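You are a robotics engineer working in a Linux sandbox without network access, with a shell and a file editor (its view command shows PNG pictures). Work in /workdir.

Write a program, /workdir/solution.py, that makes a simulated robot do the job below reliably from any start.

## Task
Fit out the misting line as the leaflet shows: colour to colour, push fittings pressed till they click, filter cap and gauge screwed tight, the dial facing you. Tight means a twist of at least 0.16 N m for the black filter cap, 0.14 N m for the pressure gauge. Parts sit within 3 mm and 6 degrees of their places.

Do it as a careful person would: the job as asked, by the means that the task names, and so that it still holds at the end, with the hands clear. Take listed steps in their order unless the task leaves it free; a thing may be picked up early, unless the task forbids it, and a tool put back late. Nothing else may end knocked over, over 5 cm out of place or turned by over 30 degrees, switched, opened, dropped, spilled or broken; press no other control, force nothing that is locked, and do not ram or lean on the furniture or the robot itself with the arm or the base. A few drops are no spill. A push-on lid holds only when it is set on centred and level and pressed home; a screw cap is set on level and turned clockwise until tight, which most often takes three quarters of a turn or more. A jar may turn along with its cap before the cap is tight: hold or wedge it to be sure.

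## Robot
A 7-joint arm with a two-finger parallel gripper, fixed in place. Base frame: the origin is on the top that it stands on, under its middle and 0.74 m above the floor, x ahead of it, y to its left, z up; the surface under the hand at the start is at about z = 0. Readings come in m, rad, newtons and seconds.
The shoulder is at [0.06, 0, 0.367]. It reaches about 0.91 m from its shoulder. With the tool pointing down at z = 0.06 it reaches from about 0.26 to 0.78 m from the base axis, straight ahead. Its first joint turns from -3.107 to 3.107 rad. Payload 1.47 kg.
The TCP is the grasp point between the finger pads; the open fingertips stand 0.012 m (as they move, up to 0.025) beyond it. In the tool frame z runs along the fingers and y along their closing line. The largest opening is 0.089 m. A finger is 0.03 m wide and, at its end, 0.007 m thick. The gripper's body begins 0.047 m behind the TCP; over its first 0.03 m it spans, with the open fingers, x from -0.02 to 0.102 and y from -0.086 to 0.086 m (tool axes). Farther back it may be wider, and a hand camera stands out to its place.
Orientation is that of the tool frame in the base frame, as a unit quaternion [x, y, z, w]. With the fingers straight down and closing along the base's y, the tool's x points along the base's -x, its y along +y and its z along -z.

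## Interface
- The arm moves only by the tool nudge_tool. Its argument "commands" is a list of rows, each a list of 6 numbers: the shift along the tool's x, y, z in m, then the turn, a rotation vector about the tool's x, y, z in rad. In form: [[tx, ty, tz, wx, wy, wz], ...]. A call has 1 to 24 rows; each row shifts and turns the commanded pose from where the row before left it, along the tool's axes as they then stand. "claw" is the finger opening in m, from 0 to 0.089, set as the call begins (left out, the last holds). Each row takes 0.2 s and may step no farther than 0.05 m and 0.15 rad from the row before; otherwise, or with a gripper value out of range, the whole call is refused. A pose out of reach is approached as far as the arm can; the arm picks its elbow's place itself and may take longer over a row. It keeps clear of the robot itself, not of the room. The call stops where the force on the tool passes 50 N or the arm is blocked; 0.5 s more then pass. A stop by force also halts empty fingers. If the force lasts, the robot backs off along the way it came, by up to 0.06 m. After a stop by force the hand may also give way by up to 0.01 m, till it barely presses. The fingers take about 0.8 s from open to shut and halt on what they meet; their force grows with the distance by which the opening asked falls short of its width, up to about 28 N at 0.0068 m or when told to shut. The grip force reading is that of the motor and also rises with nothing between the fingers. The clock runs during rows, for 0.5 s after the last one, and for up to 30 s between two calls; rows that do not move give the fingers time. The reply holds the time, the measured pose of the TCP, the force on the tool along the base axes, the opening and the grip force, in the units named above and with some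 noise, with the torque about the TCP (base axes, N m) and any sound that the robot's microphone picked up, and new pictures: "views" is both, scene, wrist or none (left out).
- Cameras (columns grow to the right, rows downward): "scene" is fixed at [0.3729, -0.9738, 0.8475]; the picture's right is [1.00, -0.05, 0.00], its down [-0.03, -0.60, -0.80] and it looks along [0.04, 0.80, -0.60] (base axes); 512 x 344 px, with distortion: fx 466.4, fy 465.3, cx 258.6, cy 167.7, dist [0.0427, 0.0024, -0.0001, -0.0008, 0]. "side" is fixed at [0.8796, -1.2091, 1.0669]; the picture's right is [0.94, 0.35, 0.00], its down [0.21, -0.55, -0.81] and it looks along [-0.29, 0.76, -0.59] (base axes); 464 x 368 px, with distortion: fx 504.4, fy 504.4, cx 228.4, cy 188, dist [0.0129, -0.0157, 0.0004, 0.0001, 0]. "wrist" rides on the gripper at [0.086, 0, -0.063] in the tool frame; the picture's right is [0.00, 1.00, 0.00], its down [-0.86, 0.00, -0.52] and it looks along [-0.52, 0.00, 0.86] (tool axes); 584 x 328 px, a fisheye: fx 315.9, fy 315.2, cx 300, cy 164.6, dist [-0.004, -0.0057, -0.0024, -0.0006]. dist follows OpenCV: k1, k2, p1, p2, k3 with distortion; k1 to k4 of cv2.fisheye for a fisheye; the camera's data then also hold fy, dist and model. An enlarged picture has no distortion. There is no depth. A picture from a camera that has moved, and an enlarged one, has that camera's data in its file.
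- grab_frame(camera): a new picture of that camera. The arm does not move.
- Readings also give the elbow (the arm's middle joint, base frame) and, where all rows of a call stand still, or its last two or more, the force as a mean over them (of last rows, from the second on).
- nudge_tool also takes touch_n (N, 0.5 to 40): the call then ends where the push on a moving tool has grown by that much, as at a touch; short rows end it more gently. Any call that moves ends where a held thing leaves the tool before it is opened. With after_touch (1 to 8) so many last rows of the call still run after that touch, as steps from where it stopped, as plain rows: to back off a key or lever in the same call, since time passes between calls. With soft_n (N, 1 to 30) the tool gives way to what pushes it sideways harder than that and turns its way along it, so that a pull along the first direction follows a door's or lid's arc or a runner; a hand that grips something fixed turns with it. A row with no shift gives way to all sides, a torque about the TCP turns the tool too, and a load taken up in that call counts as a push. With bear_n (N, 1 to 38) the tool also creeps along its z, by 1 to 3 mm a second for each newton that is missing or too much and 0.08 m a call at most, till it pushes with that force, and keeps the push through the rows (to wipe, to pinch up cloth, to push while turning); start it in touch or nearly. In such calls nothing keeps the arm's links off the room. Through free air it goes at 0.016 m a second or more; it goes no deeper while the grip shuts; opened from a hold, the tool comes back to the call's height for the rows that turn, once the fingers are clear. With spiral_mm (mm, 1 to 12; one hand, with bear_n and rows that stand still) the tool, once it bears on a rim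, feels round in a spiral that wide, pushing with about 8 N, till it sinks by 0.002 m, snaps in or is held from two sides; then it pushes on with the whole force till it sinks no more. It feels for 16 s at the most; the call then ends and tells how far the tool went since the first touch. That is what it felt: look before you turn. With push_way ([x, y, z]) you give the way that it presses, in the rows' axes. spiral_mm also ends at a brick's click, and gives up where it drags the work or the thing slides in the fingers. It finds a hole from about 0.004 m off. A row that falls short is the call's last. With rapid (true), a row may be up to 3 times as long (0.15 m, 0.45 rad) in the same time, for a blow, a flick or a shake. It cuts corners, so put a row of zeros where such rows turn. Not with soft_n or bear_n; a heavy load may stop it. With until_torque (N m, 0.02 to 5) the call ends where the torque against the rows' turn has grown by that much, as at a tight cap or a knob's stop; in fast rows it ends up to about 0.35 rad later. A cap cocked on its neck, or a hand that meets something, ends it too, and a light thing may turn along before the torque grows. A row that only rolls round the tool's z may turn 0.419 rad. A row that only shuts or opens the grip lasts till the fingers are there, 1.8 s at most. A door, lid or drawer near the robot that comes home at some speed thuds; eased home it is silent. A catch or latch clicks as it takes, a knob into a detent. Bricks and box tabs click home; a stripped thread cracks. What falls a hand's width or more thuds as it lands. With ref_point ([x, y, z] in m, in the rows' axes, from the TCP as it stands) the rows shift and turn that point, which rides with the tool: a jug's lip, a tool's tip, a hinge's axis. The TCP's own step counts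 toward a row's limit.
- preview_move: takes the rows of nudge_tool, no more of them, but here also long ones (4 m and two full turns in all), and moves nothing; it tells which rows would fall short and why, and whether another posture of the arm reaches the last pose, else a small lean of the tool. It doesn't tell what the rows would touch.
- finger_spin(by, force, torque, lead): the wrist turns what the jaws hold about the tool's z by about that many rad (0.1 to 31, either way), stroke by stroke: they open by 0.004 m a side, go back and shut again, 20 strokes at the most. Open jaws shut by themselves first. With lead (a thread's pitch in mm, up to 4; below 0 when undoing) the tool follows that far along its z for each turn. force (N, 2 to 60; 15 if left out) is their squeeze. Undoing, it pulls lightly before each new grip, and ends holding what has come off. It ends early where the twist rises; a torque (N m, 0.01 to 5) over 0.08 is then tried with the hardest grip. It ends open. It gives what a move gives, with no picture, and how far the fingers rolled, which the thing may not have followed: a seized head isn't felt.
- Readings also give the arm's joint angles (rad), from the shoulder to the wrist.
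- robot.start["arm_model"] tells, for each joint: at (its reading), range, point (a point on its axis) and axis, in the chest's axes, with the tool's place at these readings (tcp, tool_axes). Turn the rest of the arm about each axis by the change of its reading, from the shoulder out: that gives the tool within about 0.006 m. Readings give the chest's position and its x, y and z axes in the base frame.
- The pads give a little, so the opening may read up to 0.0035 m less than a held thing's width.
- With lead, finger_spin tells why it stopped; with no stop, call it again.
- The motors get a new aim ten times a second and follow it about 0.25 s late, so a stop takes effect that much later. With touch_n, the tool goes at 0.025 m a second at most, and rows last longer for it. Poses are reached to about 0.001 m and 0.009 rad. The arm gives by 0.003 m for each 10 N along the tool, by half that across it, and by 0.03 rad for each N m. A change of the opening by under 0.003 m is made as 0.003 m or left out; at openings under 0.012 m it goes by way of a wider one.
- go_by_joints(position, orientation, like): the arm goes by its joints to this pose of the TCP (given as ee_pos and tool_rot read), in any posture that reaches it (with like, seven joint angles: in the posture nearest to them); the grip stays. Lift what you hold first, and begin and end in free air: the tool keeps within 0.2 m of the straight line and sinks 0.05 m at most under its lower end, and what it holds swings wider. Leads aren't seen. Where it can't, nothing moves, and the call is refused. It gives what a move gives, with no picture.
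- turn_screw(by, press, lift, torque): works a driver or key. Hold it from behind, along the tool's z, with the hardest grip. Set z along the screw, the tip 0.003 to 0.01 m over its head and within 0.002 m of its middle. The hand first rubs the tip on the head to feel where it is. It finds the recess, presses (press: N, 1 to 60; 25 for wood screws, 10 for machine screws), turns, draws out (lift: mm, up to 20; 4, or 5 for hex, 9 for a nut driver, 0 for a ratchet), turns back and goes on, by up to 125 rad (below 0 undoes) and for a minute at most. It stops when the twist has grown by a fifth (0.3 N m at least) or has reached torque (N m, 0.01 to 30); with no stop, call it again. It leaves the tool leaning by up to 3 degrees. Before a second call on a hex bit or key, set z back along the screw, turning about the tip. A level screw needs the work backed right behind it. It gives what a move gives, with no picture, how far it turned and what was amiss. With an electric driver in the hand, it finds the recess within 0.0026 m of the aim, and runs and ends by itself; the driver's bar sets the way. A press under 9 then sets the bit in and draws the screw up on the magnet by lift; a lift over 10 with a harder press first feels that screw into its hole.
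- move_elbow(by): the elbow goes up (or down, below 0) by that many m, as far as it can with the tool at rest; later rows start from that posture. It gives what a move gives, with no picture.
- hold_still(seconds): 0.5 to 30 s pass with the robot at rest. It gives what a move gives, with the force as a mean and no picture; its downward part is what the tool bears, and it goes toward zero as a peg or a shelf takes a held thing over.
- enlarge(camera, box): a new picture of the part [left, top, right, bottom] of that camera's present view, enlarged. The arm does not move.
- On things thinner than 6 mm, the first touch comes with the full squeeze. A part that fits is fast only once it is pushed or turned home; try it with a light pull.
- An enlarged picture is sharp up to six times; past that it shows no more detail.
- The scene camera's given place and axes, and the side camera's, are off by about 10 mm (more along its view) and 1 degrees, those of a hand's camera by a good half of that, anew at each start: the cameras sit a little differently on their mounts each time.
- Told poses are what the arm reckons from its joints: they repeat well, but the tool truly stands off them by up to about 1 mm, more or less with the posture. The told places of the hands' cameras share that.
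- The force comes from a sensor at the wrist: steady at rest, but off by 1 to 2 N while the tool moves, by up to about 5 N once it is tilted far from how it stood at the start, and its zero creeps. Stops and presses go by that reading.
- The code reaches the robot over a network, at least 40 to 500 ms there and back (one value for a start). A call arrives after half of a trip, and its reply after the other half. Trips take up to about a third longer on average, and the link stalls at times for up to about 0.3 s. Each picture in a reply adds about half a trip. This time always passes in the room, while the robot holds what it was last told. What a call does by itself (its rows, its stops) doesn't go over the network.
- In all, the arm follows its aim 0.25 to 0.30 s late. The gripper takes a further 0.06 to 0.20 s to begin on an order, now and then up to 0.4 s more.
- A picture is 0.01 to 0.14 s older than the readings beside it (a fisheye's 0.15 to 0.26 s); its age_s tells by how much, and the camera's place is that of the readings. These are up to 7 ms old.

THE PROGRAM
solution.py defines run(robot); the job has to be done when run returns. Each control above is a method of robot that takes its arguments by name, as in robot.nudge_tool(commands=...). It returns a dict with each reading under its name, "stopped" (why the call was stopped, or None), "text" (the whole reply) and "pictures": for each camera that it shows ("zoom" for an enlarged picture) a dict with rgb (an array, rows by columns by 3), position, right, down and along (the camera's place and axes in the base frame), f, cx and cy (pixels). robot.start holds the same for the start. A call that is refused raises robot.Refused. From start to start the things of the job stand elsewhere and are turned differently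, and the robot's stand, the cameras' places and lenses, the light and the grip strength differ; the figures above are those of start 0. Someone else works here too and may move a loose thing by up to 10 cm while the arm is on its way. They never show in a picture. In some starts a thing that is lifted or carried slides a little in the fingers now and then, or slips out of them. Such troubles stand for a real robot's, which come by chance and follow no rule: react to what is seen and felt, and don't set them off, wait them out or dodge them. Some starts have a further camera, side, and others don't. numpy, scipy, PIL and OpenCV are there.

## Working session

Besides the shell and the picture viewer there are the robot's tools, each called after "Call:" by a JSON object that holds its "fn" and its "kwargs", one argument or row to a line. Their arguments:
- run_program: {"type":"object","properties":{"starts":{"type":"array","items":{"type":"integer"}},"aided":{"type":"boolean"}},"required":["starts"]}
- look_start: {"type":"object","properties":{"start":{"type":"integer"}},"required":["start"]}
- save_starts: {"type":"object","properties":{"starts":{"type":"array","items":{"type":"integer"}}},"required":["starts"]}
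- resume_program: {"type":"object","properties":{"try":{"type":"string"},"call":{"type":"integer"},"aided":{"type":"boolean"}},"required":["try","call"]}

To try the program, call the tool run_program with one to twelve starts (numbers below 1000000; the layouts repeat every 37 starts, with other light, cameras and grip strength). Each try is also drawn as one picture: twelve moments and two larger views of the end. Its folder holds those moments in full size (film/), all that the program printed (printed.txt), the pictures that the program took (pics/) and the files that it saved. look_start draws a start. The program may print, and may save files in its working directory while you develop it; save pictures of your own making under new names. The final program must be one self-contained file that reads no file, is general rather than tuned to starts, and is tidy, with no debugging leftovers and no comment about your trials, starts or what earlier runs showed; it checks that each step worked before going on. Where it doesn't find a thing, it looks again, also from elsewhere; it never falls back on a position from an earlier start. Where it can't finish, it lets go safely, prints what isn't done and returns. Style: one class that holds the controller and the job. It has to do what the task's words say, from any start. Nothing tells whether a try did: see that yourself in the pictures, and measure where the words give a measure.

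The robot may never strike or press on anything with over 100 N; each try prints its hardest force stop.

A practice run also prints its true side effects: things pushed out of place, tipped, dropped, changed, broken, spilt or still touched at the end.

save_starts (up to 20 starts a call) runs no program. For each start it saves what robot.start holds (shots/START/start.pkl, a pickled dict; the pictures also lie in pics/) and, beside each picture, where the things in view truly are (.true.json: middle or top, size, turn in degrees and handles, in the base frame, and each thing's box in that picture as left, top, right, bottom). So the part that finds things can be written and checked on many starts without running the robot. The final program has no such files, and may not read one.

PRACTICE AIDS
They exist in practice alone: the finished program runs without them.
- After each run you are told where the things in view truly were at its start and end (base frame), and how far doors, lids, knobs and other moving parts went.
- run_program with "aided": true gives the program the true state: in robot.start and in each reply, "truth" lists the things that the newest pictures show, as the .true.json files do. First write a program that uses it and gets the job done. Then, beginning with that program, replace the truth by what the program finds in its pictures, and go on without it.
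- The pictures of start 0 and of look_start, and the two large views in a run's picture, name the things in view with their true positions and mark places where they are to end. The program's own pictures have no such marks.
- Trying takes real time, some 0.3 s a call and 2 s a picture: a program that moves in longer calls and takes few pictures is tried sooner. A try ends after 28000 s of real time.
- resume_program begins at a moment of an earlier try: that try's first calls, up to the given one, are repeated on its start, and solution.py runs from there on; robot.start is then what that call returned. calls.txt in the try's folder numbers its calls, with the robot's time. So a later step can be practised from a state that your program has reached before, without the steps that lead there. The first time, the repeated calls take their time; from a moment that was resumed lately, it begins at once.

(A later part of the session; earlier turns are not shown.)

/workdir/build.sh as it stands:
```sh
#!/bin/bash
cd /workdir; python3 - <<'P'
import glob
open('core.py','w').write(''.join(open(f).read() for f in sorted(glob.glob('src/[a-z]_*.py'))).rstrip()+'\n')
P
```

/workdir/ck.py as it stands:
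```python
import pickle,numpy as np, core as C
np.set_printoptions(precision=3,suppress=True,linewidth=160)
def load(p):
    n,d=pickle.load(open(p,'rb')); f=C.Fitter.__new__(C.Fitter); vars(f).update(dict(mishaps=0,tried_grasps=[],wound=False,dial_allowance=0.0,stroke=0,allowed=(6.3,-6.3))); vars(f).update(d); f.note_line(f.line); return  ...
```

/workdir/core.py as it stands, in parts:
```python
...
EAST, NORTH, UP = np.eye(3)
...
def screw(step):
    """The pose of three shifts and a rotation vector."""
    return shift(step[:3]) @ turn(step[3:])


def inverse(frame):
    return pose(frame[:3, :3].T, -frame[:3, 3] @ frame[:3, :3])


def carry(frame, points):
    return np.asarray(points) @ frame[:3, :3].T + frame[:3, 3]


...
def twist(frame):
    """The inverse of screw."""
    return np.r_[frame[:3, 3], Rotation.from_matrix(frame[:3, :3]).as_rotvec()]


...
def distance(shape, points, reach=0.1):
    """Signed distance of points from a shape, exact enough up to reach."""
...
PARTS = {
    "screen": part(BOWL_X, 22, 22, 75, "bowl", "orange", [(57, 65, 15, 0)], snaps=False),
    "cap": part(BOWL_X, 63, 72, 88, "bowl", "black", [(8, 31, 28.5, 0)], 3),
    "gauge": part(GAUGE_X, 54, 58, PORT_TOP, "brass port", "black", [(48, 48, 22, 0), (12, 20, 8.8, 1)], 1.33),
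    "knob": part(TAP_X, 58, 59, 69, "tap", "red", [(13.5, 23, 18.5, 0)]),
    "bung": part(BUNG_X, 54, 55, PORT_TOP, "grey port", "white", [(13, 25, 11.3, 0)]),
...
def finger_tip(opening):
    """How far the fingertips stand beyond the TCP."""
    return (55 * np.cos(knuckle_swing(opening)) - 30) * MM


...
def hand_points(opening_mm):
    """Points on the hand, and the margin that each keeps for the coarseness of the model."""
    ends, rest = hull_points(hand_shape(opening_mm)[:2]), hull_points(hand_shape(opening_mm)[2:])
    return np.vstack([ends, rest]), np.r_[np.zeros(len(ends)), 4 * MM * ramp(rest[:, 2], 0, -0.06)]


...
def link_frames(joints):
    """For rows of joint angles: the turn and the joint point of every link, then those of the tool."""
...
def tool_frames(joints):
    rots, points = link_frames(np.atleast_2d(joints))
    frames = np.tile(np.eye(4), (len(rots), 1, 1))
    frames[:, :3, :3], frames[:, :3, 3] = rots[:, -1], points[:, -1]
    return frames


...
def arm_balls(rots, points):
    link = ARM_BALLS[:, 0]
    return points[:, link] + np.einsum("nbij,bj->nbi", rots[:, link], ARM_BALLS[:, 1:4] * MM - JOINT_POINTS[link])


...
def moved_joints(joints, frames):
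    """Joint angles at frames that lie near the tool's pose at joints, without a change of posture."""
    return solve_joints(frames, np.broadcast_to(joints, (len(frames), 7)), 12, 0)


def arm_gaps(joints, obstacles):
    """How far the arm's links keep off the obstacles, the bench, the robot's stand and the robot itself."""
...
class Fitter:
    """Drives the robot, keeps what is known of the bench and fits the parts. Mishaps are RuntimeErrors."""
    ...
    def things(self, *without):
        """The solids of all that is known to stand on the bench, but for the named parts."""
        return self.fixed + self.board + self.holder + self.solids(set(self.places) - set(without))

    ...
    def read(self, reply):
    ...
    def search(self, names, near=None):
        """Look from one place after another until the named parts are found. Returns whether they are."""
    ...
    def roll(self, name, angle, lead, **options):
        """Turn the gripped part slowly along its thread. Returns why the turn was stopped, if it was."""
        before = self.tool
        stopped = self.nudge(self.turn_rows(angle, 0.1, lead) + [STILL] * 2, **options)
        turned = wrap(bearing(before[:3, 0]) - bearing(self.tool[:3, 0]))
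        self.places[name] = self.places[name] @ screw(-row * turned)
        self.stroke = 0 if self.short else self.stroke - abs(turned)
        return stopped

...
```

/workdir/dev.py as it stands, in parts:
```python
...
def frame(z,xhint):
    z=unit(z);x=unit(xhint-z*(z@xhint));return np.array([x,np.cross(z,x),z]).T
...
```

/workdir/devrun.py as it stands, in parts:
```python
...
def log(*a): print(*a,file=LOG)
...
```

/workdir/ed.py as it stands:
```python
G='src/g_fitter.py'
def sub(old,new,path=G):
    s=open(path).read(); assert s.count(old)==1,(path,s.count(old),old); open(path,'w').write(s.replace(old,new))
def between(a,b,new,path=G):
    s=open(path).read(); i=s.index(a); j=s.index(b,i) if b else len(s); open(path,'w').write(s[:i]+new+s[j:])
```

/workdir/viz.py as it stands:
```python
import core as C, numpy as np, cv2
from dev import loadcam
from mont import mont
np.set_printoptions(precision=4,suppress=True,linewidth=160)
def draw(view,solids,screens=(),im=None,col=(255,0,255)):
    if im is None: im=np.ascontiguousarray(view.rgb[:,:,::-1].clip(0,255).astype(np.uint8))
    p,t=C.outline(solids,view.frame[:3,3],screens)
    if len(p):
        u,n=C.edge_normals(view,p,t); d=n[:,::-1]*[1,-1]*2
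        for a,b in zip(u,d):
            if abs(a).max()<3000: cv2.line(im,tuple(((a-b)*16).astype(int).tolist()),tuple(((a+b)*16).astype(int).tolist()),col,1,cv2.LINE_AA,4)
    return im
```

Call:
{"fn": "run_program", "kwargs": {
  "starts": [324,248,65,172],
  "aided": true
}}

```text
start 324: the program ran to its end; ended at 357 s after 210 calls; force stops 0; side effects: none; picture: runs/038_start324/film.png
truly, at the start (base frame, m): filter screen middle [0.219, 0.217, 0.033], turned -113.0 degrees; black filter cap middle [0.292, 0.061, 0.016], turned 148.0 degrees; pressure gauge middle [0.358, -0.358, 0.01], turned -126.0 degrees; red tap knob middle [0.399, 0.169, 0.013], turned 126.0 degrees; white bung middle [0.415, 0.067, 0.013], turned -148.0 degrees; blue riser middle [0.344, -0.104, 0.046], turned -84.0 degrees; yellow riser middle [0.35, -0.154, 0.056], turned -84.0 degrees; green riser middle [0.339, -0.054, 0.066], turned -84.0 degrees; blue check valve middle [0.127, -0.186, 0.013], turned 86.0 degrees; yellow check valve middle [0.452, -0.456, 0.013], turned -106.0 degrees; green check valve middle [0.297, -0.545, 0.013], turned 165.0 degrees; blue mist nozzle middle [0.207, -0.537, 0.009], turned -88.0 degrees; yellow mist nozzle middle [0.087, -0.412, 0.009], turned -3.0 degrees; green mist nozzle middle [0.026, -0.318, 0.009], turned 3.0 degrees; riser holder middle [0.349, -0.144, 0.011], turned -84.0 degrees; misting leaflet middle [0.531, -0.183, 0.133], turned -90.0 degrees
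truly, at the end (base frame, m): filter screen middle [0.183, 0.015, 0.055], turned -114.0 degrees; black filter cap middle [0.183, 0.015, 0.088], turned 39.0 degrees; pressure gauge middle [0.358, -0.358, 0.01], turned -126.0 degrees; red tap knob middle [0.399, 0.169, 0.013], turned 126.0 degrees; white bung middle [0.415, 0.067, 0.013], turned -148.0 degrees; blue riser middle [0.344, -0.104, 0.046], turned -84.0 degrees; yellow riser middle [0.35, -0.154, 0.056], turned -84.0 degrees; green riser middle [0.339, -0.054, 0.066], turned -84.0 degrees; blue check valve middle [0.101, -0.187, 0.013], turned 176.0 degrees; yellow check valve middle [0.452, -0.456, 0.013], turned -106.0 degrees; green check valve middle [0.297, -0.545, 0.013], turned 165.0 degrees; blue mist nozzle middle [0.207, -0.537, 0.009], turned -88.0 degrees; yellow mist nozzle middle [0.087, -0.412, 0.009], turned -3.0 degrees; green mist nozzle middle [0.026, -0.318, 0.009], turned 3.0 degrees; bung holder middle [0.148, 0.15, 0.01], turned -90.0 degrees; riser holder middle [0.349, -0.144, 0.011], turned -84.0 degrees
blue valve: there is no room for the fingers
blue valve: it had to be slid out into the open
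Stopped by a fault: NameError("name 'row' is not defined")
Not fitted: cap, gauge, knob, bung, blue riser, yellow riser, green riser, blue valve, yellow valve, green valve, blue nozzle, yellow nozzle, green nozzle
real 340 robot 201 calls 210

start 248: the program ran to its end; ended at 356 s after 201 calls; force stops 0; side effects: none; picture: runs/038_start248/film.png
truly, at the start (base frame, m): filter screen middle [0.063, 0.334, 0.033], turned -170.0 degrees; black filter cap middle [0.328, 0.201, 0.016], turned -91.0 degrees; pressure gauge middle [0.75, -0.068, 0.01], turned 54.0 degrees; red tap knob middle [0.321, -0.056, 0.013], turned -111.0 degrees; white bung middle [0.21, 0.253, 0.013], turned -144.0 degrees; blue riser middle [0.43, 0.105, 0.046], turned -43.0 degrees; yellow riser middle [0.467, 0.071, 0.056], turned -43.0 degrees; green riser middle [0.393, 0.139, 0.066], turned -43.0 degrees; blue check valve middle [0.591, -0.265, 0.013], turned -116.0 degrees; yellow check valve middle [0.594, -0.13, 0.013], turned 32.0 degrees; green check valve middle [0.311, -0.14, 0.013], turned 148.0 degrees; blue mist nozzle middle [0.72, -0.128, 0.009], turned 173.0 degrees; yellow mist nozzle middle [0.628, -0.227, 0.009], turned -54.0 degrees; green mist nozzle middle [0.391, -0.071, 0.009], turned 107.0 degrees; riser holder middle [0.46, 0.078, 0.011], turned -43.0 degrees
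truly, at the end (base frame, m): filter screen middle [0.26, 0.14, 0.055], turned 130.0 degrees; black filter cap middle [0.26, 0.14, 0.087], turned 139.0 degrees; pressure gauge middle [0.75, -0.068, 0.01], turned 54.0 degrees; red tap knob middle [0.321, -0.056, 0.013], turned -111.0 degrees; white bung middle [0.21, 0.253, 0.013], turned -144.0 degrees; blue riser middle [0.43, 0.105, 0.046], turned -43.0 degrees; yellow riser middle [0.467, 0.071, 0.056], turned -43.0 degrees; green riser middle [0.393, 0.139, 0.066], turned -43.0 degrees; blue check valve middle [0.591, -0.265, 0.013], turned -116.0 degrees; yellow check valve middle [0.594, -0.13, 0.013], turned 32.0 degrees; green check valve middle [0.311, -0.14, 0.013], turned 148.0 degrees; blue mist nozzle middle [0.72, -0.128, 0.009], turned 173.0 degrees; yellow mist nozzle middle [0.628, -0.227, 0.009], turned -54.0 degrees; green mist nozzle middle [0.401, -0.126, 0.009], turned -169.0 degrees; bung holder middle [0.14, 0.211, 0.01], turned -45.0 degrees; riser holder middle [0.46, 0.078, 0.011], turned -43.0 degrees
green nozzle: there is no room for the fingers
green nozzle: it had to be slid out into the open
Stopped by a fault: NameError("name 'row' is not defined")
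Not fitted: cap, gauge, knob, bung, blue riser, yellow riser, green riser, blue valve, yellow valve, green valve, blue nozzle, yellow nozzle, green nozzle
real 344 robot 198 calls 201

start 65: the program ran to its end; ended at 356 s after 239 calls; force stops 0; side effects: none; picture: runs/038_start65/film.png
truly, at the start (base frame, m): filter screen middle [0.219, 0.217, 0.033], turned -113.0 degrees; black filter cap middle [0.292, 0.061, 0.016], turned 148.0 degrees; pressure gauge middle [0.358, -0.358, 0.01], turned -126.0 degrees; red tap knob middle [0.399, 0.169, 0.013], turned 126.0 degrees; white bung middle [0.415, 0.067, 0.013], turned -148.0 degrees; blue riser middle [0.344, -0.104, 0.046], turned -84.0 degrees; yellow riser middle [0.35, -0.154, 0.056], turned -84.0 degrees; green riser middle [0.339, -0.054, 0.066], turned -84.0 degrees; blue check valve middle [0.127, -0.186, 0.013], turned 86.0 degrees; yellow check valve middle [0.452, -0.456, 0.013], turned -106.0 degrees; green check valve middle [0.297, -0.545, 0.013], turned 165.0 degrees; blue mist nozzle middle [0.207, -0.537, 0.009], turned -88.0 degrees; yellow mist nozzle middle [0.087, -0.412, 0.009], turned -3.0 degrees; green mist nozzle middle [0.026, -0.318, 0.009], turned 3.0 degrees; misting leaflet middle [0.531, -0.183, 0.133], turned -90.0 degrees; riser holder middle [0.349, -0.144, 0.011], turned -84.0 degrees
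truly, at the end (base frame, m): filter screen middle [0.184, 0.015, 0.055], turned -113.0 degrees; black filter cap middle [0.183, 0.015, 0.088], turned 72.0 degrees; pressure gauge middle [0.358, -0.358, 0.01], turned -126.0 degrees; red tap knob middle [0.399, 0.169, 0.013], turned 126.0 degrees; white bung middle [0.415, 0.067, 0.013], turned -148.0 degrees; blue riser middle [0.344, -0.104, 0.046], turned -84.0 degrees; yellow riser middle [0.35, -0.154, 0.056], turned -84.0 degrees; green riser middle [0.339, -0.054, 0.066], turned -84.0 degrees; blue check valve middle [0.026, -0.527, 0.013], turned 115.0 degrees; yellow check valve middle [0.452, -0.456, 0.013], turned -106.0 degrees; green check valve middle [0.297, -0.545, 0.013], turned 165.0 degrees; blue mist nozzle middle [0.207, -0.537, 0.009], turned -88.0 degrees; yellow mist nozzle middle [0.087, -0.412, 0.009], turned -3.0 degrees; green mist nozzle middle [0.026, -0.318, 0.009], turned 3.0 degrees; bung holder middle [0.148, 0.15, 0.01], turned -90.0 degrees; riser holder middle [0.349, -0.144, 0.011], turned -84.0 degrees
cap: it can't be made out from here and needs a look from elsewhere
Stopped by a fault: NameError("name 'row' is not defined")
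Not fitted: cap, gauge, knob, bung, blue riser, yellow riser, green riser, blue valve, yellow valve, green valve, blue nozzle, yellow nozzle, green nozzle
real 324 robot 207 calls 238

start 172: the program ran to its end; ended at 322 s after 193 calls; force stops 0; side effects: none; picture: runs/038_start172/film.png
truly, at the start (base frame, m): filter screen middle [0.506, 0.134, 0.033], turned -23.0 degrees; black filter cap middle [0.1, 0.325, 0.016], turned -59.0 degrees; pressure gauge middle [0.252, -0.091, 0.01], turned 91.0 degrees; red tap knob middle [0.229, 0.298, 0.013], turned 143.0 degrees; white bung middle [0.155, 0.211, 0.013], turned -130.0 degrees; blue riser middle [0.399, 0.085, 0.046], turned -32.0 degrees; yellow riser middle [0.442, 0.058, 0.056], turned -32.0 degrees; green riser middle [0.357, 0.111, 0.066], turned -32.0 degrees; blue check valve middle [0.548, 0.078, 0.013], turned 3.0 degrees; yellow check valve middle [0.611, -0.132, 0.013], turned -104.0 degrees; green check valve middle [0.412, -0.233, 0.013], turned -3.0 degrees; blue mist nozzle middle [0.582, -0.045, 0.009], turned -15.0 degrees; yellow mist nozzle middle [0.561, -0.083, 0.009], turned 136.0 degrees; green mist nozzle middle [0.655, -0.22, 0.009], turned 102.0 degrees; riser holder middle [0.433, 0.064, 0.011], turned -32.0 degrees; misting leaflet middle [0.588, 0.235, 0.133], turned -45.0 degrees
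truly, at the end (base frame, m): filter screen middle [0.224, 0.105, 0.055], turned -169.0 degrees; black filter cap middle [0.225, 0.105, 0.087], turned 36.0 degrees; pressure gauge middle [0.252, -0.091, 0.01], turned 91.0 degrees; red tap knob middle [0.229, 0.298, 0.013], turned 143.0 degrees; white bung middle [0.155, 0.211, 0.013], turned -130.0 degrees; blue riser middle [0.399, 0.085, 0.046], turned -32.0 degrees; yellow riser middle [0.442, 0.058, 0.056], turned -32.0 degrees; green riser middle [0.357, 0.111, 0.066], turned -32.0 degrees; blue check valve middle [0.548, 0.078, 0.013], turned 3.0 degrees; yellow check valve middle [0.611, -0.132, 0.013], turned -104.0 degrees; green check valve middle [0.412, -0.233, 0.013], turned -3.0 degrees; blue mist nozzle middle [0.582, -0.045, 0.009], turned -15.0 degrees; yellow mist nozzle middle [0.561, -0.083, 0.009], turned 136.0 degrees; green mist nozzle middle [0.655, -0.22, 0.009], turned 102.0 degrees; bung holder middle [0.105, 0.175, 0.01], turned -45.0 degrees; riser holder middle [0.433, 0.064, 0.011], turned -32.0 degrees
screen: it has shifted in the fingers
Stopped by a fault: NameError("name 'row' is not defined")
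Not fitted: cap, gauge, knob, bung, blue riser, yellow riser, green riser, blue valve, yellow valve, green valve, blue nozzle, yellow nozzle, green nozzle
real 303 robot 194 calls 192
```

```bash
cd /workdir && python3 - <<'P'
from ed import *
sub("screw(-row * turned)","screw(-turned * np.r_[lead / (2 * np.pi) * UP, UP])")
P
cat > lint.py <<'P'
import symtable,builtins,re,ast
src=open('/workdir/core.py').read(); top=symtable.symtable(src,'core','exec')
known={s.get_name() for s in top.get_symbols() if s.is_assigned() or s.is_imported() or s.is_namespace()}|set(dir(builtins))
def walk(t):
    for s in t.get_symbols():
        if s.is_global() and s.is_referenced() and s.get_name() not in known: print('undefined',s.get_name(),'in',t.get_name())
    for c in t.get_children(): walk(c)
walk(top)
import core
mod=set(vars(core))|set(dir(builtins))
def walk2(t):
    for s in t.get_symbols():
        if t is not top and s.is_global() and s.is_referenced() and s.get_name() not in mod: print('undefined',s.get_name(),'in',t.get_name())
    for c in t.get_children(): walk2(c)
walk2(top)
for a in set(re.findall(r'self\.(\w+)',src)):
    if not hasattr(core.Fitter,a) and not re.search(r'self\.'+a+r'\b[^=\n]* = ',src): print('attr?',a)
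for n in list(vars(core))+list(vars(core.Fitter)):
    if not n.startswith('__') and len(re.findall(r'\b'+n+r'\b',src))<2 and n!='run': print('unused',n)
for i,l in enumerate(src.split('\n')):
    if len(l)>120: print('long',i+1,l[:50])
P
echo 'python3 lint.py' >> build.sh; ./build.sh; python3 lv.py 38 65 "> put_down" 22 | cut -c1-220; grep -n "blue valve" runs/038_start65/log.txt | cut -c1-200| head -20; python3 lv.py 38 324 "> press" 22 | cut -c1-220
```

```text
> put_down
#106 n {[29.7,29.7,-112.4]} [ 121.4 -185.9 188.7] F [0.1,0.1,-0.1] op25.5
#107 J [ 18.5 -463.2 272.9] F [0.1,-0.1,-0.4] op25.5
REFUSED go_by_joints it found no way there; nothing moved [-0.37 0.05 -1.16 2.12 1.53 0.15 0.75]
#108 J [ 15.4 -551.4 356.2] F [0.3,1.0,-2.0] op25.5
#109 J [ 48.9 -606.6 408.5] F [-0.1,-0.1,-0.3] op25.5
#110 J [ 109.7 -629.4 338. ] F [0.2,0.0,-0.3] op25.5
#111 J [ 23.8 -542.1 186.4] F [0.0,0.2,-0.2] op25.5
#112 n {[-7.4,-25,96.4]} [ 25.5 -542.7  86.6] F [-0.1,0.2,-0.1] op25.5
fit blue valve m0.92 s0.90 [ 11.4 -542.1  60.4] [0.89 0.41 0.18]
#114 n {t5,[-2.2,-9.9,42.8]} [ 23.6 -541.9  42.3] F [-0.3,0.2,0.2] op25.5
#115 n {t2,[-0.1,-0.4,1.5]} [ 23.7 -541.8  41.5] F [-0.1,0.2,-0.1] op25.5
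#116 n {t2,[-0.1,-0.4,1.5]} [ 23.6 -541.8  39.4] F [-0.1,0.3,0.1] op25.5
#117 n {t2,[-0.1,-0.4,1.5]} [ 23.6 -541.8  38.4] F [-0.1,0.2,0.3] op25.5
#118 n {t2,[-0.1,-0.4,1.5]} [ 23.7 -541.8  37.6] F [0.0,0.3,0.6] op25.5 STOP
#119 n {claw: 0.04,[still]} [ 23.7 -541.8  37.6] F [-0.03,0.19,0.38] op39.5
#120 n {t8,[2.9,9.8,-38.7]} [ 24.2 -541.7  77.4] F [0.2,-0.1,-0.1] op39.5
> fit aside yellow valve
> fit aside green valve
> fit aside blue nozzle
> fit aside yellow nozzle
> fit aside green nozzle
175:    fit blue valve m0.38 s0.26 [ 348.7 -106.3   -0. ] [-0.001  0.001  1.   ]
209:    fit blue valve m0.85 s0.84 [ 130.7 -166.3   13. ] [-0.079 -0.997  0.   ]
215:    fit blue valve m0.41 s0.36 [ 227.  -525.7   27.1] [-0.735 -0.104 -0.67 ]
252:> fit aside blue valve
253:> fetch blue valve
254:> examine blue valve
266:    fit blue valve m0.88 s0.94 [ 127.1 -167.8   13.2] [-0.081 -0.997 -0.002]
280:    fit blue valve m0.90 s0.94 [ 129.7 -168.4   13.4] [-0.078 -0.997 -0.001]
282:> layovers blue valve
284:> pick blue valve
294:    fit blue valve m0.86 s0.95 [ 128.4 -168.6   15.9] [-0.078 -0.997  0.003]
303:    fit blue valve m0.77 s0.84 [ 128.8 -168.9   44.6] [-0.066 -0.998  0.003]
319:    fit blue valve m0.92 s0.90 [  11.4 -542.1   60.4] [0.893 0.411 0.182]
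335:line [ 0.1838 -0.1787  0.0014] -90.13751647493596 missing [] screen [0 1 0]; cap [ 0 -1  0]; knob [ 0 -1 -1]; bung [-1 -1  0]; blue riser [-1  0  0]; yellow riser [-2 -1  0]; green riser [-2  0  0
> press screen 6
> hover screen 0.09 0
#146 n {[28.3,0.1,-28.3]} [188.7 14.8 185.5] F [0.0,0.3,0.5] op43.5
#147 J [187.5 20.3 186.2] F [0.0,0.7,0.8] op43.5
#148 J [185.2 22.6 185.4] F [-0.4,0.5,0.3] op43.5
#149 J [183.7 20.7 182.8] F [-0.1,0.3,0.5] op43.5
#150 J [182.6 14.7 179.3] F [-0.2,0.2,0.5] op43.5
#151 n {[11.5,0.1,16.3]} [183.2 14.2 159.4] F [-0.3,0.1,0.6] op43.5
#152 n {claw: 0.0,[still]} [183.2 14.2 159.3] F [-0.29,0.09,0.56] op 0.0
#153 n {t6,[22.9,-0.6,32.8],z: [-317,-469]} [183.2 14.6 119.2] F [-0.2,0.2,0.7] op 0.0
#154 n {[still]} [183.2 14.7 119.3] F [-0.11,0.2,0.72] op 0.0
> push 6 0.01
#155 n {t2,[5.7,0,8.2]} [183.4 15.4 116.5] F [0.1,0.3,1.0] op 0.0 STOP
#156 n {[0.6,0,0.8],z: [-317,-469]} [183.5 15.6 116.4] F [-0.47,-0.09,4.95] op 0.0
#157 n {[0.5,0,0.9],z: [-318,-471]} [183.5 15.6 116.4] F [-1.06,-0.81,9.42] op 0.0
#158 n {[still]} [183.5 15.6 116.4] F [-1.12,-0.77,9.34] op 0.0
#159 n {[-1.5,0,-1.9],z: [-316,-467]} [183.5 15.6 116.5] F [-0.02,0.34,1.1] op 0.0
#160 n {[-11.3,0,-16.5]} [183.1 14.8 137.1] F [0.0,0.2,0.4] op 0.0
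RESULT screen True
> fit cap
CHECKPOINT cap 160
> fetch cap
```

```bash
cd /workdir && cat >> devrun.py <<'P'
_insp=C.Fitter.inspect
def touch(h):
    lo,hi,r,_=C.PARTS[h.name].bands[0]; p=C.carry(h.frame,np.array([[0,0,lo],[0,0,hi]])*1e-3)
    return ' '.join('(x%.1f d%.1f)'%(1000*q[0],1000*(C.finger_tip(h.width)-q[2])) for q in p)+(' ENDS' if abs(h.frame[1,2])>.7 else '')
def inspect(s):
    a=touch(s.held); b=s.held.frame; r=_insp(s); t=C.twist(C.inverse(b)@s.held.frame)
    log('HELD',s.held.name,a,'->',touch(s.held),'moved %.1f mm %.2f rad'%(1000*np.linalg.norm(t[:3]),np.linalg.norm(t[3:])),'down',(-s.tool[2,:3]).round(2),'op',s.opening)
    return r
C.Fitter.inspect=inspect
P
```

```text
(no output)
```

Call:
{"fn": "run_program", "kwargs": {
  "starts": [324,248,65,172,133,539],
  "aided": true
}}

```text
start 324: the program ran to its end; ended at 1135 s after 776 calls; force stops 0; side effects: none; picture: runs/039_start324/film.png
truly, at the start (base frame, m): filter screen middle [0.219, 0.217, 0.033], turned -113.0 degrees; black filter cap middle [0.292, 0.061, 0.016], turned 148.0 degrees; pressure gauge middle [0.358, -0.358, 0.01], turned -126.0 degrees; red tap knob middle [0.399, 0.169, 0.013], turned 126.0 degrees; white bung middle [0.415, 0.067, 0.013], turned -148.0 degrees; blue riser middle [0.344, -0.104, 0.046], turned -84.0 degrees; yellow riser middle [0.35, -0.154, 0.056], turned -84.0 degrees; green riser middle [0.339, -0.054, 0.066], turned -84.0 degrees; blue check valve middle [0.127, -0.186, 0.013], turned 86.0 degrees; yellow check valve middle [0.452, -0.456, 0.013], turned -106.0 degrees; green check valve middle [0.297, -0.545, 0.013], turned 165.0 degrees; blue mist nozzle middle [0.207, -0.537, 0.009], turned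 -88.0 degrees; yellow mist nozzle middle [0.087, -0.412, 0.009], turned -3.0 degrees; green mist nozzle middle [0.026, -0.318, 0.009], turned 3.0 degrees; riser holder middle [0.349, -0.144, 0.011], turned -84.0 degrees; misting leaflet middle [0.531, -0.183, 0.133], turned -90.0 degrees
truly, at the end (base frame, m): filter screen middle [0.184, 0.015, 0.055], turned -113.0 degrees; black filter cap middle [0.183, 0.015, 0.079], turned 61.0 degrees; pressure gauge middle [0.183, -0.115, 0.089], turned -90.0 degrees; red tap knob middle [0.183, -0.05, 0.072], turned -114.0 degrees; white bung middle [0.415, 0.067, 0.013], turned -148.0 degrees; blue riser middle [0.344, -0.104, 0.046], turned -84.0 degrees; yellow riser middle [0.35, -0.154, 0.056], turned -84.0 degrees; green riser middle [0.339, -0.054, 0.066], turned -84.0 degrees; blue check valve middle [0.096, -0.19, 0.013], turned -178.0 degrees; yellow check valve middle [0.452, -0.456, 0.013], turned -106.0 degrees; green check valve middle [0.297, -0.545, 0.013], turned 165.0 degrees; blue mist nozzle middle [0.207, -0.537, 0.009], turned -88.0 degrees; yellow mist nozzle middle [0.087, -0.412, 0.009], turned -3.0 degrees; green mist nozzle middle [0.026, -0.318, 0.009], turned 3.0 degrees; riser holder middle [0.349, -0.144, 0.011], turned -84.0 degrees; bung holder middle [0.148, 0.15, 0.01], turned -90.0 degrees
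blue valve: there is no room for the fingers
blue valve: it had to be slid out into the open
cap: it is not where it was
cap: it can't be made out from here and needs a look from elsewhere
knob: a pose is out of reach
knob: a pose is out of reach
knob: a pose is out of reach
knob: a pose is out of reach
knob: the arm refuses the way
knob: a pose is out of reach
knob: a pose is out of reach
knob: a pose is out of reach
knob: a pose is out of reach
knob: the arm refuses the way
knob: a pose is out of reach
knob: a pose is out of reach
Not fitted: knob, bung, blue riser, yellow riser, green riser, blue valve, yellow valve, green valve, blue nozzle, yellow nozzle, green nozzle
real 907 robot 672 calls 743

start 248: the program ran to its end; ended at 1044 s after 645 calls; force stops 0; side effects: none; picture: runs/039_start248/film.png
truly, at the start (base frame, m): filter screen middle [0.063, 0.334, 0.033], turned -170.0 degrees; black filter cap middle [0.328, 0.201, 0.016], turned -91.0 degrees; pressure gauge middle [0.75, -0.068, 0.01], turned 54.0 degrees; red tap knob middle [0.321, -0.056, 0.013], turned -111.0 degrees; white bung middle [0.21, 0.253, 0.013], turned -144.0 degrees; blue riser middle [0.43, 0.105, 0.046], turned -43.0 degrees; yellow riser middle [0.467, 0.071, 0.056], turned -43.0 degrees; green riser middle [0.393, 0.139, 0.066], turned -43.0 degrees; blue check valve middle [0.591, -0.265, 0.013], turned -116.0 degrees; yellow check valve middle [0.594, -0.13, 0.013], turned 32.0 degrees; green check valve middle [0.311, -0.14, 0.013], turned 148.0 degrees; blue mist nozzle middle [0.72, -0.128, 0.009], turned 173.0 degrees; yellow mist nozzle middle [0.628, -0.227, 0.009], turned -54.0 degrees; green mist nozzle middle [0.391, -0.071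, 0.009], turned 107.0 degrees; riser holder middle [0.46, 0.078, 0.011], turned -43.0 degrees
truly, at the end (base frame, m): filter screen middle [0.26, 0.14, 0.055], turned 130.0 degrees; black filter cap middle [0.26, 0.14, 0.079], turned -106.0 degrees; pressure gauge middle [0.352, 0.048, 0.089], turned -45.0 degrees; red tap knob middle [0.306, 0.094, 0.071], turned -126.0 degrees; white bung middle [0.436, -0.255, 0.011], turned -138.0 degrees; blue riser middle [0.43, 0.105, 0.046], turned -43.0 degrees; yellow riser middle [0.467, 0.071, 0.056], turned -43.0 degrees; green riser middle [0.393, 0.139, 0.066], turned -43.0 degrees; blue check valve middle [0.591, -0.265, 0.013], turned -116.0 degrees; yellow check valve middle [0.594, -0.13, 0.013], turned 32.0 degrees; green check valve middle [0.311, -0.14, 0.013], turned 148.0 degrees; blue mist nozzle middle [0.72, -0.128, 0.009], turned 173.0 degrees; yellow mist nozzle middle [0.628, -0.227, 0.009], turned -54.0 degrees; green mist nozzle middle [0.402, -0.127, 0.009], turned -169.0 degrees; riser holder middle [0.46, 0.078, 0.011], turned -43.0 degrees
green nozzle: there is no room for the fingers
green nozzle: it had to be slid out into the open
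cap: it can't be made out from here and needs a look from elsewhere
bung: it is not where it was
bung: the hand met something
bung: the hand met something
bung: the hand met something
bung: the hand met something
bung: the hand met something
bung: the hand met something
bung: the hand met something
bung: the hand met something
bung: the hand met something
bung: the hand met something
bung: the hand met something
Not fitted: bung, blue riser, yellow riser, green riser, blue valve, yellow valve, green valve, blue nozzle, yellow nozzle, green nozzle
real 890 robot 649 calls 645

start 65: the program ran to its end; ended at 1221 s after 801 calls; force stops 0; side effects: none; picture: runs/039_start65/film.png
truly, at the start (base frame, m): filter screen middle [0.219, 0.217, 0.033], turned -113.0 degrees; black filter cap middle [0.292, 0.061, 0.016], turned 148.0 degrees; pressure gauge middle [0.358, -0.358, 0.01], turned -126.0 degrees; red tap knob middle [0.399, 0.169, 0.013], turned 126.0 degrees; white bung middle [0.415, 0.067, 0.013], turned -148.0 degrees; blue riser middle [0.344, -0.104, 0.046], turned -84.0 degrees; yellow riser middle [0.35, -0.154, 0.056], turned -84.0 degrees; green riser middle [0.339, -0.054, 0.066], turned -84.0 degrees; blue check valve middle [0.127, -0.186, 0.013], turned 86.0 degrees; yellow check valve middle [0.452, -0.456, 0.013], turned -106.0 degrees; green check valve middle [0.297, -0.545, 0.013], turned 165.0 degrees; blue mist nozzle middle [0.207, -0.537, 0.009], turned -88.0 degrees; yellow mist nozzle middle [0.087, -0.412, 0.009], turned -3.0 degrees; green mist nozzle middle [0.026, -0.318, 0.009], turned 3.0 degrees; misting leaflet middle [0.531, -0.183, 0.133], turned -90.0 degrees; riser holder middle [0.349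, -0.144, 0.011], turned -84.0 degrees
truly, at the end (base frame, m): filter screen middle [0.184, 0.015, 0.055], turned -114.0 degrees; black filter cap middle [0.183, 0.015, 0.079], turned 118.0 degrees; pressure gauge middle [0.183, -0.115, 0.089], turned -91.0 degrees; red tap knob middle [0.183, -0.05, 0.072], turned -144.0 degrees; white bung middle [0.415, 0.067, 0.013], turned -148.0 degrees; blue riser middle [0.344, -0.104, 0.046], turned -84.0 degrees; yellow riser middle [0.35, -0.154, 0.056], turned -84.0 degrees; green riser middle [0.339, -0.054, 0.066], turned -84.0 degrees; blue check valve middle [0.026, -0.529, 0.013], turned 115.0 degrees; yellow check valve middle [0.452, -0.456, 0.013], turned -106.0 degrees; green check valve middle [0.297, -0.545, 0.013], turned 165.0 degrees; blue mist nozzle middle [0.207, -0.537, 0.009], turned -88.0 degrees; yellow mist nozzle middle [0.087, -0.412, 0.009], turned -3.0 degrees; green mist nozzle middle [0.026, -0.318, 0.009], turned 3.0 degrees
cap: it can't be made out from here and needs a look from elsewhere
gauge: the hand has no room to turn
knob: a pose is out of reach
knob: a pose is out of reach
knob: a pose is out of reach
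knob: a pose is out of reach
knob: a pose is out of reach
knob: a pose is out of reach
knob: a pose is out of reach
knob: a pose is out of reach
knob: a pose is out of reach
knob: a pose is out of reach
knob: a pose is out of reach
knob: a pose is out of reach
Not fitted: knob, bung, blue riser, yellow riser, green riser, blue valve, yellow valve, green valve, blue nozzle, yellow nozzle, green nozzle
real 964 robot 772 calls 799

start 172: the program ran to its end; ended at 1856 s after 1226 calls; force stops 0; side effects: none; picture: runs/039_start172/film.png
truly, at the start (base frame, m): filter screen middle [0.506, 0.134, 0.033], turned -23.0 degrees; black filter cap middle [0.1, 0.325, 0.016], turned -59.0 degrees; pressure gauge middle [0.252, -0.091, 0.01], turned 91.0 degrees; red tap knob middle [0.229, 0.298, 0.013], turned 143.0 degrees; white bung middle [0.155, 0.211, 0.013], turned -130.0 degrees; blue riser middle [0.399, 0.085, 0.046], turned -32.0 degrees; yellow riser middle [0.442, 0.058, 0.056], turned -32.0 degrees; green riser middle [0.357, 0.111, 0.066], turned -32.0 degrees; blue check valve middle [0.548, 0.078, 0.013], turned 3.0 degrees; yellow check valve middle [0.611, -0.132, 0.013], turned -104.0 degrees; green check valve middle [0.412, -0.233, 0.013], turned -3.0 degrees; blue mist nozzle middle [0.582, -0.045, 0.009], turned -15.0 degrees; yellow mist nozzle middle [0.561, -0.083, 0.009], turned 136.0 degrees; green mist nozzle middle [0.655, -0.22, 0.009], turned 102.0 degrees; riser holder middle [0.433, 0.064, 0.011], turned -32.0 degrees; misting leaflet middle [0.588, 0.235, 0.133], turned -45.0 degrees
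truly, at the end (base frame, m): filter screen middle [0.224, 0.105, 0.055], turned -155.0 degrees; black filter cap middle [0.225, 0.105, 0.079], turned 152.0 degrees; pressure gauge middle [0.317, 0.013, 0.089], turned -45.0 degrees; red tap knob middle [0.271, 0.059, 0.071], turned 127.0 degrees; white bung middle [0.476, -0.146, 0.067], turned 170.0 degrees; blue riser middle [0.363, -0.033, 0.09], turned -47.0 degrees; yellow riser middle [0.402, -0.072, 0.1], turned -48.0 degrees; green riser middle [0.441, -0.111, 0.11], turned -60.0 degrees; blue check valve middle [0.363, -0.033, 0.135], turned 44.0 degrees; yellow check valve middle [0.402, -0.072, 0.155], turned 36.0 degrees; green check valve middle [0.441, -0.111, 0.175], turned 19.0 degrees; blue mist nozzle middle [0.363, -0.033, 0.16], turned 104.0 degrees; yellow mist nozzle middle [0.402, -0.072, 0.181], turned -135.0 degrees; green mist nozzle middle [0.441, -0.111, 0.2], turned -75.0 degrees; riser holder middle [0.433, 0.064, 0.011], turned -32.0 degrees
gauge: it is not where it was
bung: it can't be made out from here and needs a look from elsewhere
The misting line is fitted out.
real 1444 robot 1198 calls 1222

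start 133: the program ran to its end; ended at 1795 s after 1325 calls; force stops 0; side effects: none; picture: runs/039_start133/film.png
truly, at the start (base frame, m): filter screen middle [0.246, 0.041, 0.033], turned 167.0 degrees; black filter cap middle [0.244, 0.32, 0.016], turned 0.0 degrees; pressure gauge middle [0.623, -0.167, 0.01], turned -73.0 degrees; red tap knob middle [0.099, 0.42, 0.013], turned 8.0 degrees; white bung middle [0.261, 0.228, 0.013], turned -107.0 degrees; blue riser middle [0.384, 0.247, 0.046], turned -49.0 degrees; yellow riser middle [0.417, 0.21, 0.056], turned -49.0 degrees; green riser middle [0.351, 0.285, 0.066], turned -49.0 degrees; blue check valve middle [0.528, -0.07, 0.013], turned 114.0 degrees; yellow check valve middle [0.594, 0.022, 0.013], turned 159.0 degrees; green check valve middle [0.485, 0.001, 0.013], turned 105.0 degrees; blue mist nozzle middle [0.285, -0.116, 0.009], turned 178.0 degrees; yellow mist nozzle middle [0.537, 0.08, 0.009], turned -78.0 degrees; green mist nozzle middle [0.264, -0.17, 0.009], turned -34.0 degrees; misting leaflet middle [0.609, 0.258, 0.133], turned -48.0 degrees; riser holder middle [0.41, 0.217, 0.011], turned -49.0 degrees
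truly, at the end (base frame, m): filter screen middle [0.19, 0.21, 0.055], turned -134.0 degrees; black filter cap middle [0.19, 0.211, 0.079], turned 5.0 degrees; pressure gauge middle [0.281, 0.119, 0.089], turned -46.0 degrees; red tap knob middle [0.235, 0.165, 0.071], turned 22.0 degrees; white bung middle [0.441, -0.04, 0.067], turned -167.0 degrees; blue riser middle [0.327, 0.073, 0.09], turned -79.0 degrees; yellow riser middle [0.366, 0.034, 0.1], turned -79.0 degrees; green riser middle [0.405, -0.005, 0.11], turned -95.0 degrees; blue check valve middle [0.327, 0.073, 0.135], turned 45.0 degrees; yellow check valve middle [0.366, 0.034, 0.155], turned 44.0 degrees; green check valve middle [0.405, -0.005, 0.175], turned -53.0 degrees; blue mist nozzle middle [0.327, 0.073, 0.16], turned 98.0 degrees; yellow mist nozzle middle [0.366, 0.034, 0.18], turned -120.0 degrees; green mist nozzle middle [0.405, -0.005, 0.2], turned -60.0 degrees; riser holder middle [0.41, 0.217, 0.011], turned -49.0 degrees; misting leaflet middle [0.609, 0.258, 0.133], turned -48.0 degrees
cap: the hand has no room to turn
The misting line is fitted out.
real 1397 robot 1173 calls 1325

start 539: the program ran to its end; ended at 4313 s after 2723 calls; force stops 0; side effects: none; picture: runs/039_start539/film.png
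truly, at the start (base frame, m): filter screen middle [0.229, 0.254, 0.033], turned 86.0 degrees; black filter cap middle [0.311, 0.363, 0.016], turned -1.0 degrees; pressure gauge middle [0.426, -0.166, 0.021], turned 116.0 degrees; red tap knob middle [0.128, 0.271, 0.013], turned 104.0 degrees; white bung middle [0.163, 0.35, 0.013], turned 135.0 degrees; blue riser middle [0.417, 0.096, 0.046], turned -57.0 degrees; yellow riser middle [0.444, 0.054, 0.056], turned -57.0 degrees; green riser middle [0.39, 0.139, 0.066], turned -57.0 degrees; blue check valve middle [0.687, -0.142, 0.013], turned 96.0 degrees; yellow check valve middle [0.279, -0.087, 0.013], turned -26.0 degrees; green check valve middle [0.212, -0.167, 0.013], turned 151.0 degrees; blue mist nozzle middle [0.28, -0.271, 0.009], turned 100.0 degrees; yellow mist nozzle middle [0.673, -0.245, 0.009], turned 58.0 degrees; green mist nozzle middle [0.515, -0.099, 0.009], turned 117.0 degrees; riser holder middle [0.438, 0.063, 0.011], turned -57.0 degrees
truly, at the end (base frame, m): filter screen middle [0.19, 0.14, 0.055], turned -49.0 degrees; black filter cap middle [0.19, 0.14, 0.079], turned 101.0 degrees; pressure gauge middle [0.281, 0.048, 0.089], turned -45.0 degrees; red tap knob middle [0.235, 0.094, 0.071], turned 29.0 degrees; white bung middle [0.441, -0.111, 0.067], turned 45.0 degrees; blue riser middle [0.327, 0.002, 0.09], turned -71.0 degrees; yellow riser middle [0.366, -0.037, 0.1], turned -77.0 degrees; green riser middle [0.405, -0.076, 0.11], turned -88.0 degrees; blue check valve middle [0.327, 0.002, 0.135], turned -176.0 degrees; yellow check valve middle [0.366, -0.037, 0.155], turned 101.0 degrees; green check valve middle [0.405, -0.076, 0.175], turned -134.0 degrees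; blue mist nozzle middle [0.327, 0.002, 0.16], turned -120.0 degrees; yellow mist nozzle middle [0.366, -0.037, 0.18], turned -135.0 degrees; green mist nozzle middle [0.405, -0.076, 0.2], turned -71.0 degrees; riser holder middle [0.438, 0.063, 0.011], turned -58.0 degrees; misting leaflet middle [0.584, 0.213, 0.133], turned -43.0 degrees
cap: the hand has no room to turn
cap: the hand has no room to turn
cap: the hand has no room to turn
gauge: its dial doesn't face the front
gauge: its dial doesn't face the front
gauge: its dial doesn't face the front
gauge: its dial doesn't face the front
gauge: its dial doesn't face the front
gauge: its dial doesn't face the front
gauge: its dial doesn't face the front
blue valve: it can't be made out from here and needs a look from elsewhere
blue valve: it is not where it was
yellow valve: it has slipped out of the fingers
The misting line is fitted out.
real 3060 robot 2779 calls 2719
```

```bash
cd /workdir && python3 lv.py 39 65 "> press knob" 22 | cut -c1-260; echo; sed -n '/> fit bung/,$p' runs/039_start248/log.txt | grep -E "^(>|!|HELD|    fit)" | grep -v -E "travel|route|look_at" | head -50 | cut -c1-200; python3 lv.py 39 248 "met something" -8 | cut -c1-220
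```

```text
> press knob 44
> hover knob 0.05 0
#738 n {[-67.8,0.2,-251]} [182.8 -53.9 394.4] F [-0.2,-0.2,0.2] op44.5
#739 J [184. -48.7 394.3] F [-0.3,-0.4,0.0] op44.5
#740 n {[-0.5,0,239.6],j: [0.64,-0.85,-0.45,2.57,2.8,-1.39,-0.58],allow: [4.18,-3.14]} [184.5 -48.8 358.1] F [0.1,-0.7,-0.1] op44.5 {out of reach,approached as far as the
#741 n {[-0.1,0,203.4],j: [0.64,-0.85,-0.45,2.57,2.8,-1.39,-0.58],allow: [4.18,-3.14]} [184.6 -48.8 358.3] F [0.2,-0.6,0.0] op44.5 {out of reach,approached as far as the 
#742 n {[0.4,0.3,203.6],j: [0.64,-0.85,-0.45,2.56,2.8,-1.39,-0.58],allow: [4.18,-3.14]} [184.6 -48.8 358.3] F [0.2,-0.4,-0.1] op44.5 {out of reach,approached as far as th
! travel a pose is out of reach
! hover a pose is out of reach
! press a pose is out of reach
! fasten a pose is out of reach
> fasten knob
> press knob 44
> hover knob 0.05 0
#743 n {[-0.1,0,-40]} [184.5 -48.7 398.6] F [-0.1,-0.4,0.4] op44.5
#744 J [184.6 -48.8 395. ] F [-0.2,-0.4,0.4] op44.5
#745 n {[0,0.1,240.3],j: [0.64,-0.85,-0.45,2.57,2.8,-1.39,-0.59],allow: [4.18,-3.14]} [184.4 -48.9 357.7] F [-0.2,-0.6,-0.2] op44.5 {out of reach,approached as far as the
#746 n {[-0.2,0,203],j: [0.64,-0.85,-0.45,2.56,2.8,-1.39,-0.59],allow: [4.18,-3.14]} [184.5 -48.8 358.1] F [-0.1,-0.4,-0.1] op44.5 {out of reach,approached as far as the 
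#747 n {[0.3,0.2,203.4],j: [0.64,-0.85,-0.45,2.56,2.8,-1.39,-0.59],allow: [4.18,-3.14]} [184.5 -48.8 358. ] F [-0.2,-0.4,-0.3] op44.5 {out of reach,approached as far as t
! travel a pose is out of reach
! hover a pose is out of reach
! press a pose is out of reach

> fit bung
> fetch bung
> pick bung
> scan
    fit bung m0.00 s0.00 [210.5 253.5  -0. ] [ 0.002 -0.001  1.   ]
    fit bung m0.00 s0.00 [198.7 249.9  11. ] [0.978 0.208 0.   ]
> identify
    fit bung m0.00 s0.00 [145.1 202.3  11. ] [0.978 0.208 0.   ]
> identify
    fit bung m0.65 s0.69 [288.1 266.9  11.1] [-0.984 -0.176 -0.002]
    fit bung m0.66 s0.72 [288.2 266.9  11.1] [-0.984 -0.176 -0.003]
    fit bung m0.66 s0.72 [288.2 266.9  11.1] [-0.984 -0.177 -0.001]
! pick it is not where it was
! fetch it is not where it was
> fetch bung
> examine bung
    fit bung m0.76 s0.86 [288.7 266.7  11.2] [-0.985 -0.175 -0.005]
    fit bung m0.76 s0.86 [288.7 266.6  11.1] [-0.985 -0.174 -0.003]
    fit bung m0.80 s0.88 [288.7 266.8  11.2] [-0.983 -0.181 -0.003]
    fit bung m0.81 s0.89 [288.7 266.7  11. ] [-0.984 -0.18  -0.   ]
> pick bung
> scan
    fit bung m0.82 s0.94 [288.5 266.5  11.2] [-0.983 -0.182 -0.003]
    fit bung m0.82 s0.95 [288.4 266.5  11. ] [-0.984 -0.18   0.   ]
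> inspect
    fit bung m0.68 s0.89 [287.7 265.6  39.8] [-0.984 -0.178  0.002]
HELD bung (x17.0 d8.0) (x5.0 d8.0) -> (x16.1 d7.0) (x4.1 d7.2) moved 1.5 mm 0.01 rad down [-0.01 -0.    1.  ] op 0.0215
> set_in bung
> present bung
> sight_base bung
    fit grey port m0.62 s0.78 [ 511.  -111.1   -0.3] [0. 0. 1.]
> inspect
    fit bung m0.54 s0.94 [ 511.2 -111.    83.5] [ 0.001 -0.001  1.   ]
HELD bung (x16.1 d7.0) (x4.1 d7.2) -> (x16.1 d7.0) (x4.1 d7.1) moved 0.1 mm 0.00 rad down [ 1.   -0.    0.01] op 0.0215
! present the hand met something
! set_in the hand met something
> set_in bung
> present bung
> sight_base bung
    fit grey port m0.63 s0.79 [ 510.8 -111.2   -0.6] [0. 0. 1.]
> inspect
    fit bung m0.53 s0.92 [ 510.7 -111.5   83.7] [ 0.001 -0.001  1.   ]
HELD bung (x16.1 d7.0) (x4.1 d7.1) -> (x16.1 d6.9) (x4.1 d7.1) moved 0.1 mm 0.00 rad down [ 1.   -0.    0.01] op 0.0215
! present the hand met something
! set_in the hand met something
> set_in bung
> present bung
> sight_base bung
    fit grey port m0.62 s0.78 [ 510.7 -111.1   -0.4] [0. 0. 1.]
> inspect
> sight_base bung
#543 n {[still]} [ 507.6 -129.3 115. ] F [-0.69,0.59,-0.1] op21.5
fit grey port m0.62 s0.78 [ 511. -111.1  -0.3] [0. 0. 1.]
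#545 n {t5,[2,1.1,0.7]} [ 507.3 -128.1 113. ] F [-0.7,0.7,-0.2] op21.5
fit bung m0.54 s0.94 [ 511.2 -111.  83.5] [ 0.00 -0.00 1.  ]
HELD bung (x16.1 d7.0) (x4.1 d7.2) -> (x16.1 d7.0) (x4.1 d7.1) moved 0.1 mm 0.00 rad down [ 1.  -0.  0.01] op21.5
#547 n {t5,[7,0.4,-0.4]} [ 505.8 -128.4 106.6] F [-0.7,0.4,0.7] op21.5 STOP
! present the hand met something
```

```bash
cd /workdir && python3 lv.py 39 248 "met something" -22 | cut -c1-220 | head -16; python3 lv.py 39 248 "! present the hand met something" -8 3| cut -c1-220; python3 - <<'P'
from ck import *; from core import *
import re
f=load('runs/039_start248/ck_bung.pkl')
L=[l for l in open('runs/039_start248/log.txt') if re.match(r'  #5[34]\d .*go_by',l)]
print(L[-1][:200])
q=np.array(eval(re.search(r"'q': (\[.*?\])",L[-1]).group(1)))
T=tool_frames(q)[0]; T[:3,3]=[.5058,-.1284,.1066]; print(inverse(f.line)@T)
j,m=moved_joints(q,T[None]); print(j,m,arm_gaps(j,f.things('bung')))
p,mar=hand_points(22); W=carry(T,p); d=distance(f.things('bung')+BENCH,W,0.03); k=np.argsort(d)[:5]; print(d[k],p[k]*1000,carry(inverse(f.line),W[k])*1000)
r,pt=link_frames(j); b=arm_balls(r,pt)[0]; print(np.c_[carry(inverse(f.line),b)*1000,ARM_BALLS[:,4]][8:].round())
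P
ls runs/039_start248/film
```

```text
#532 n {t6,[0.4,0.1,0.2]} [259.1 261.5 28.5] F [-0.5,0.5,-0.1] op36.6
#533 n {t6,[-0.1,0.2,0.2]} [259.1 261.5 28.5] F [-0.6,0.5,-0.2] op36.6
#534 n {claw: 0.0,[still]} [259.2 261.5 28.5] F [-0.57,0.5,-0.07] op21.5
#535 n {t15,[0.2,0,-30]} [258.5 260.4 57.9] F [-0.5,0.6,-0.3] op21.5
fit bung m0.68 s0.89 [287.7 265.6 39.8] [-0.98 -0.17 0.00]
HELD bung (x17.0 d8.0) (x5.0 d8.0) -> (x16.1 d7.0) (x4.1 d7.2) moved 1.5 mm 0.01 rad down [-0.01 -0.  1. ] op21.5
> set_in bung
> present bung
#537 n {[1,0.1,-120]} [259.8 260.9 178. ] F [-0.5,0.5,-0.3] op21.5
#538 J [341.7 200. 259.9] F [-0.4,0.5,0.0] op21.5
#539 J [386.3 129.4 395.1] F [-0.5,0.4,-0.1] op21.5
#540 J [468.2 33.2 340.1] F [-0.5,0.5,-0.2] op21.5
#541 J [ 507.5 -127.7 276.1] F [-0.7,0.2,-0.3] op21.5
#542 n {[160.5,-0.4,1.4]} [ 507.5 -129.4 115. ] F [-0.7,0.6,-0.1] op21.5
> sight_base bung
#543 n {[still]} [ 507.6 -129.3 115. ] F [-0.69,0.59,-0.1] op21.5
> sight_base bung
#567 n {[still]} [ 507.3 -129.3 115.2] F [-0.76,0.55,-0.22] op21.5
fit grey port m0.62 s0.78 [ 510.6 -111.1  -0.5] [0. 0. 1.]
#569 n {t5,[2.4,1.1,0.6]} [ 506.1 -128.1 113. ] F [-0.8,0.5,-0.3] op21.5
fit bung m0.53 s0.93 [ 510.6 -111.  83.6] [ 0.00 -0.00 1.  ]
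HELD bung (x16.1 d6.9) (x4.1 d7.1) -> (x16.1 d7.0) (x4.1 d7.1) moved 0.1 mm 0.00 rad down [ 1.  -0.  0.01] op21.5
#571 n {t5,[7.2,-0.4,-0.1]} [ 506.5 -127.9 106.4] F [-0.5,0.2,0.4] op21.5 STOP
! present the hand met something
  #549 t922 go_by {'q': [-0.826, 0.668, 0.028, 1.815, 1.11, 1.869, 0.592], 'dq': 0.02} [ 507.5 -128.5  275.3] F [-0.8, 0.6, -0.3] [0.02, -0.03, -0.09] op 0.0215  

[[ 0.004 -0.865 -0.501  0.168]
 [-0.012 -0.501  0.865 -0.016]
 [-1.     0.002 -0.013  0.107]
 [ 0.     0.     0.     1.   ]]
[[-0.812  1.095  0.026  1.597  1.064  1.766  0.404]] [0.] [0.037]
[-0.005 -0.005 -0.005 -0.003 -0.003] [[113.009  -9.333 -81.42 ]
 [113.009   0.    -81.42 ]
 [113.009   9.333 -81.42 ]
 [110.421 -14.    -77.142]
 [110.421  -9.333 -77.142]] [[217.292 -83.513  -5.069]
 [209.216 -88.192  -5.046]
 [201.14  -92.87   -5.023]
 [219.174 -77.44   -2.548]
 [215.136 -79.78   -2.537]]
[[ 169. -252.  380.   52.]
 [ 195. -246.  326.   48.]
 [ 199. -257.  267.   48.]
 [ 207. -266.  210.   46.]
 [ 218. -272.  157.   46.]
 [ 286. -233.  190.   52.]
 [ 308. -258.  111.   46.]
 [ 278. -234.  143.   48.]
 [ 273. -197.  110.   44.]
 [ 250. -158.  109.   44.]]
00_0s.png
01_35s.png
02_58s.png
03_105s.png
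04_195s.png
05_248s.png
06_339s.png
07_428s.png
08_591s.png
09_813s.png
10_903s.png
11_1044s.png
```

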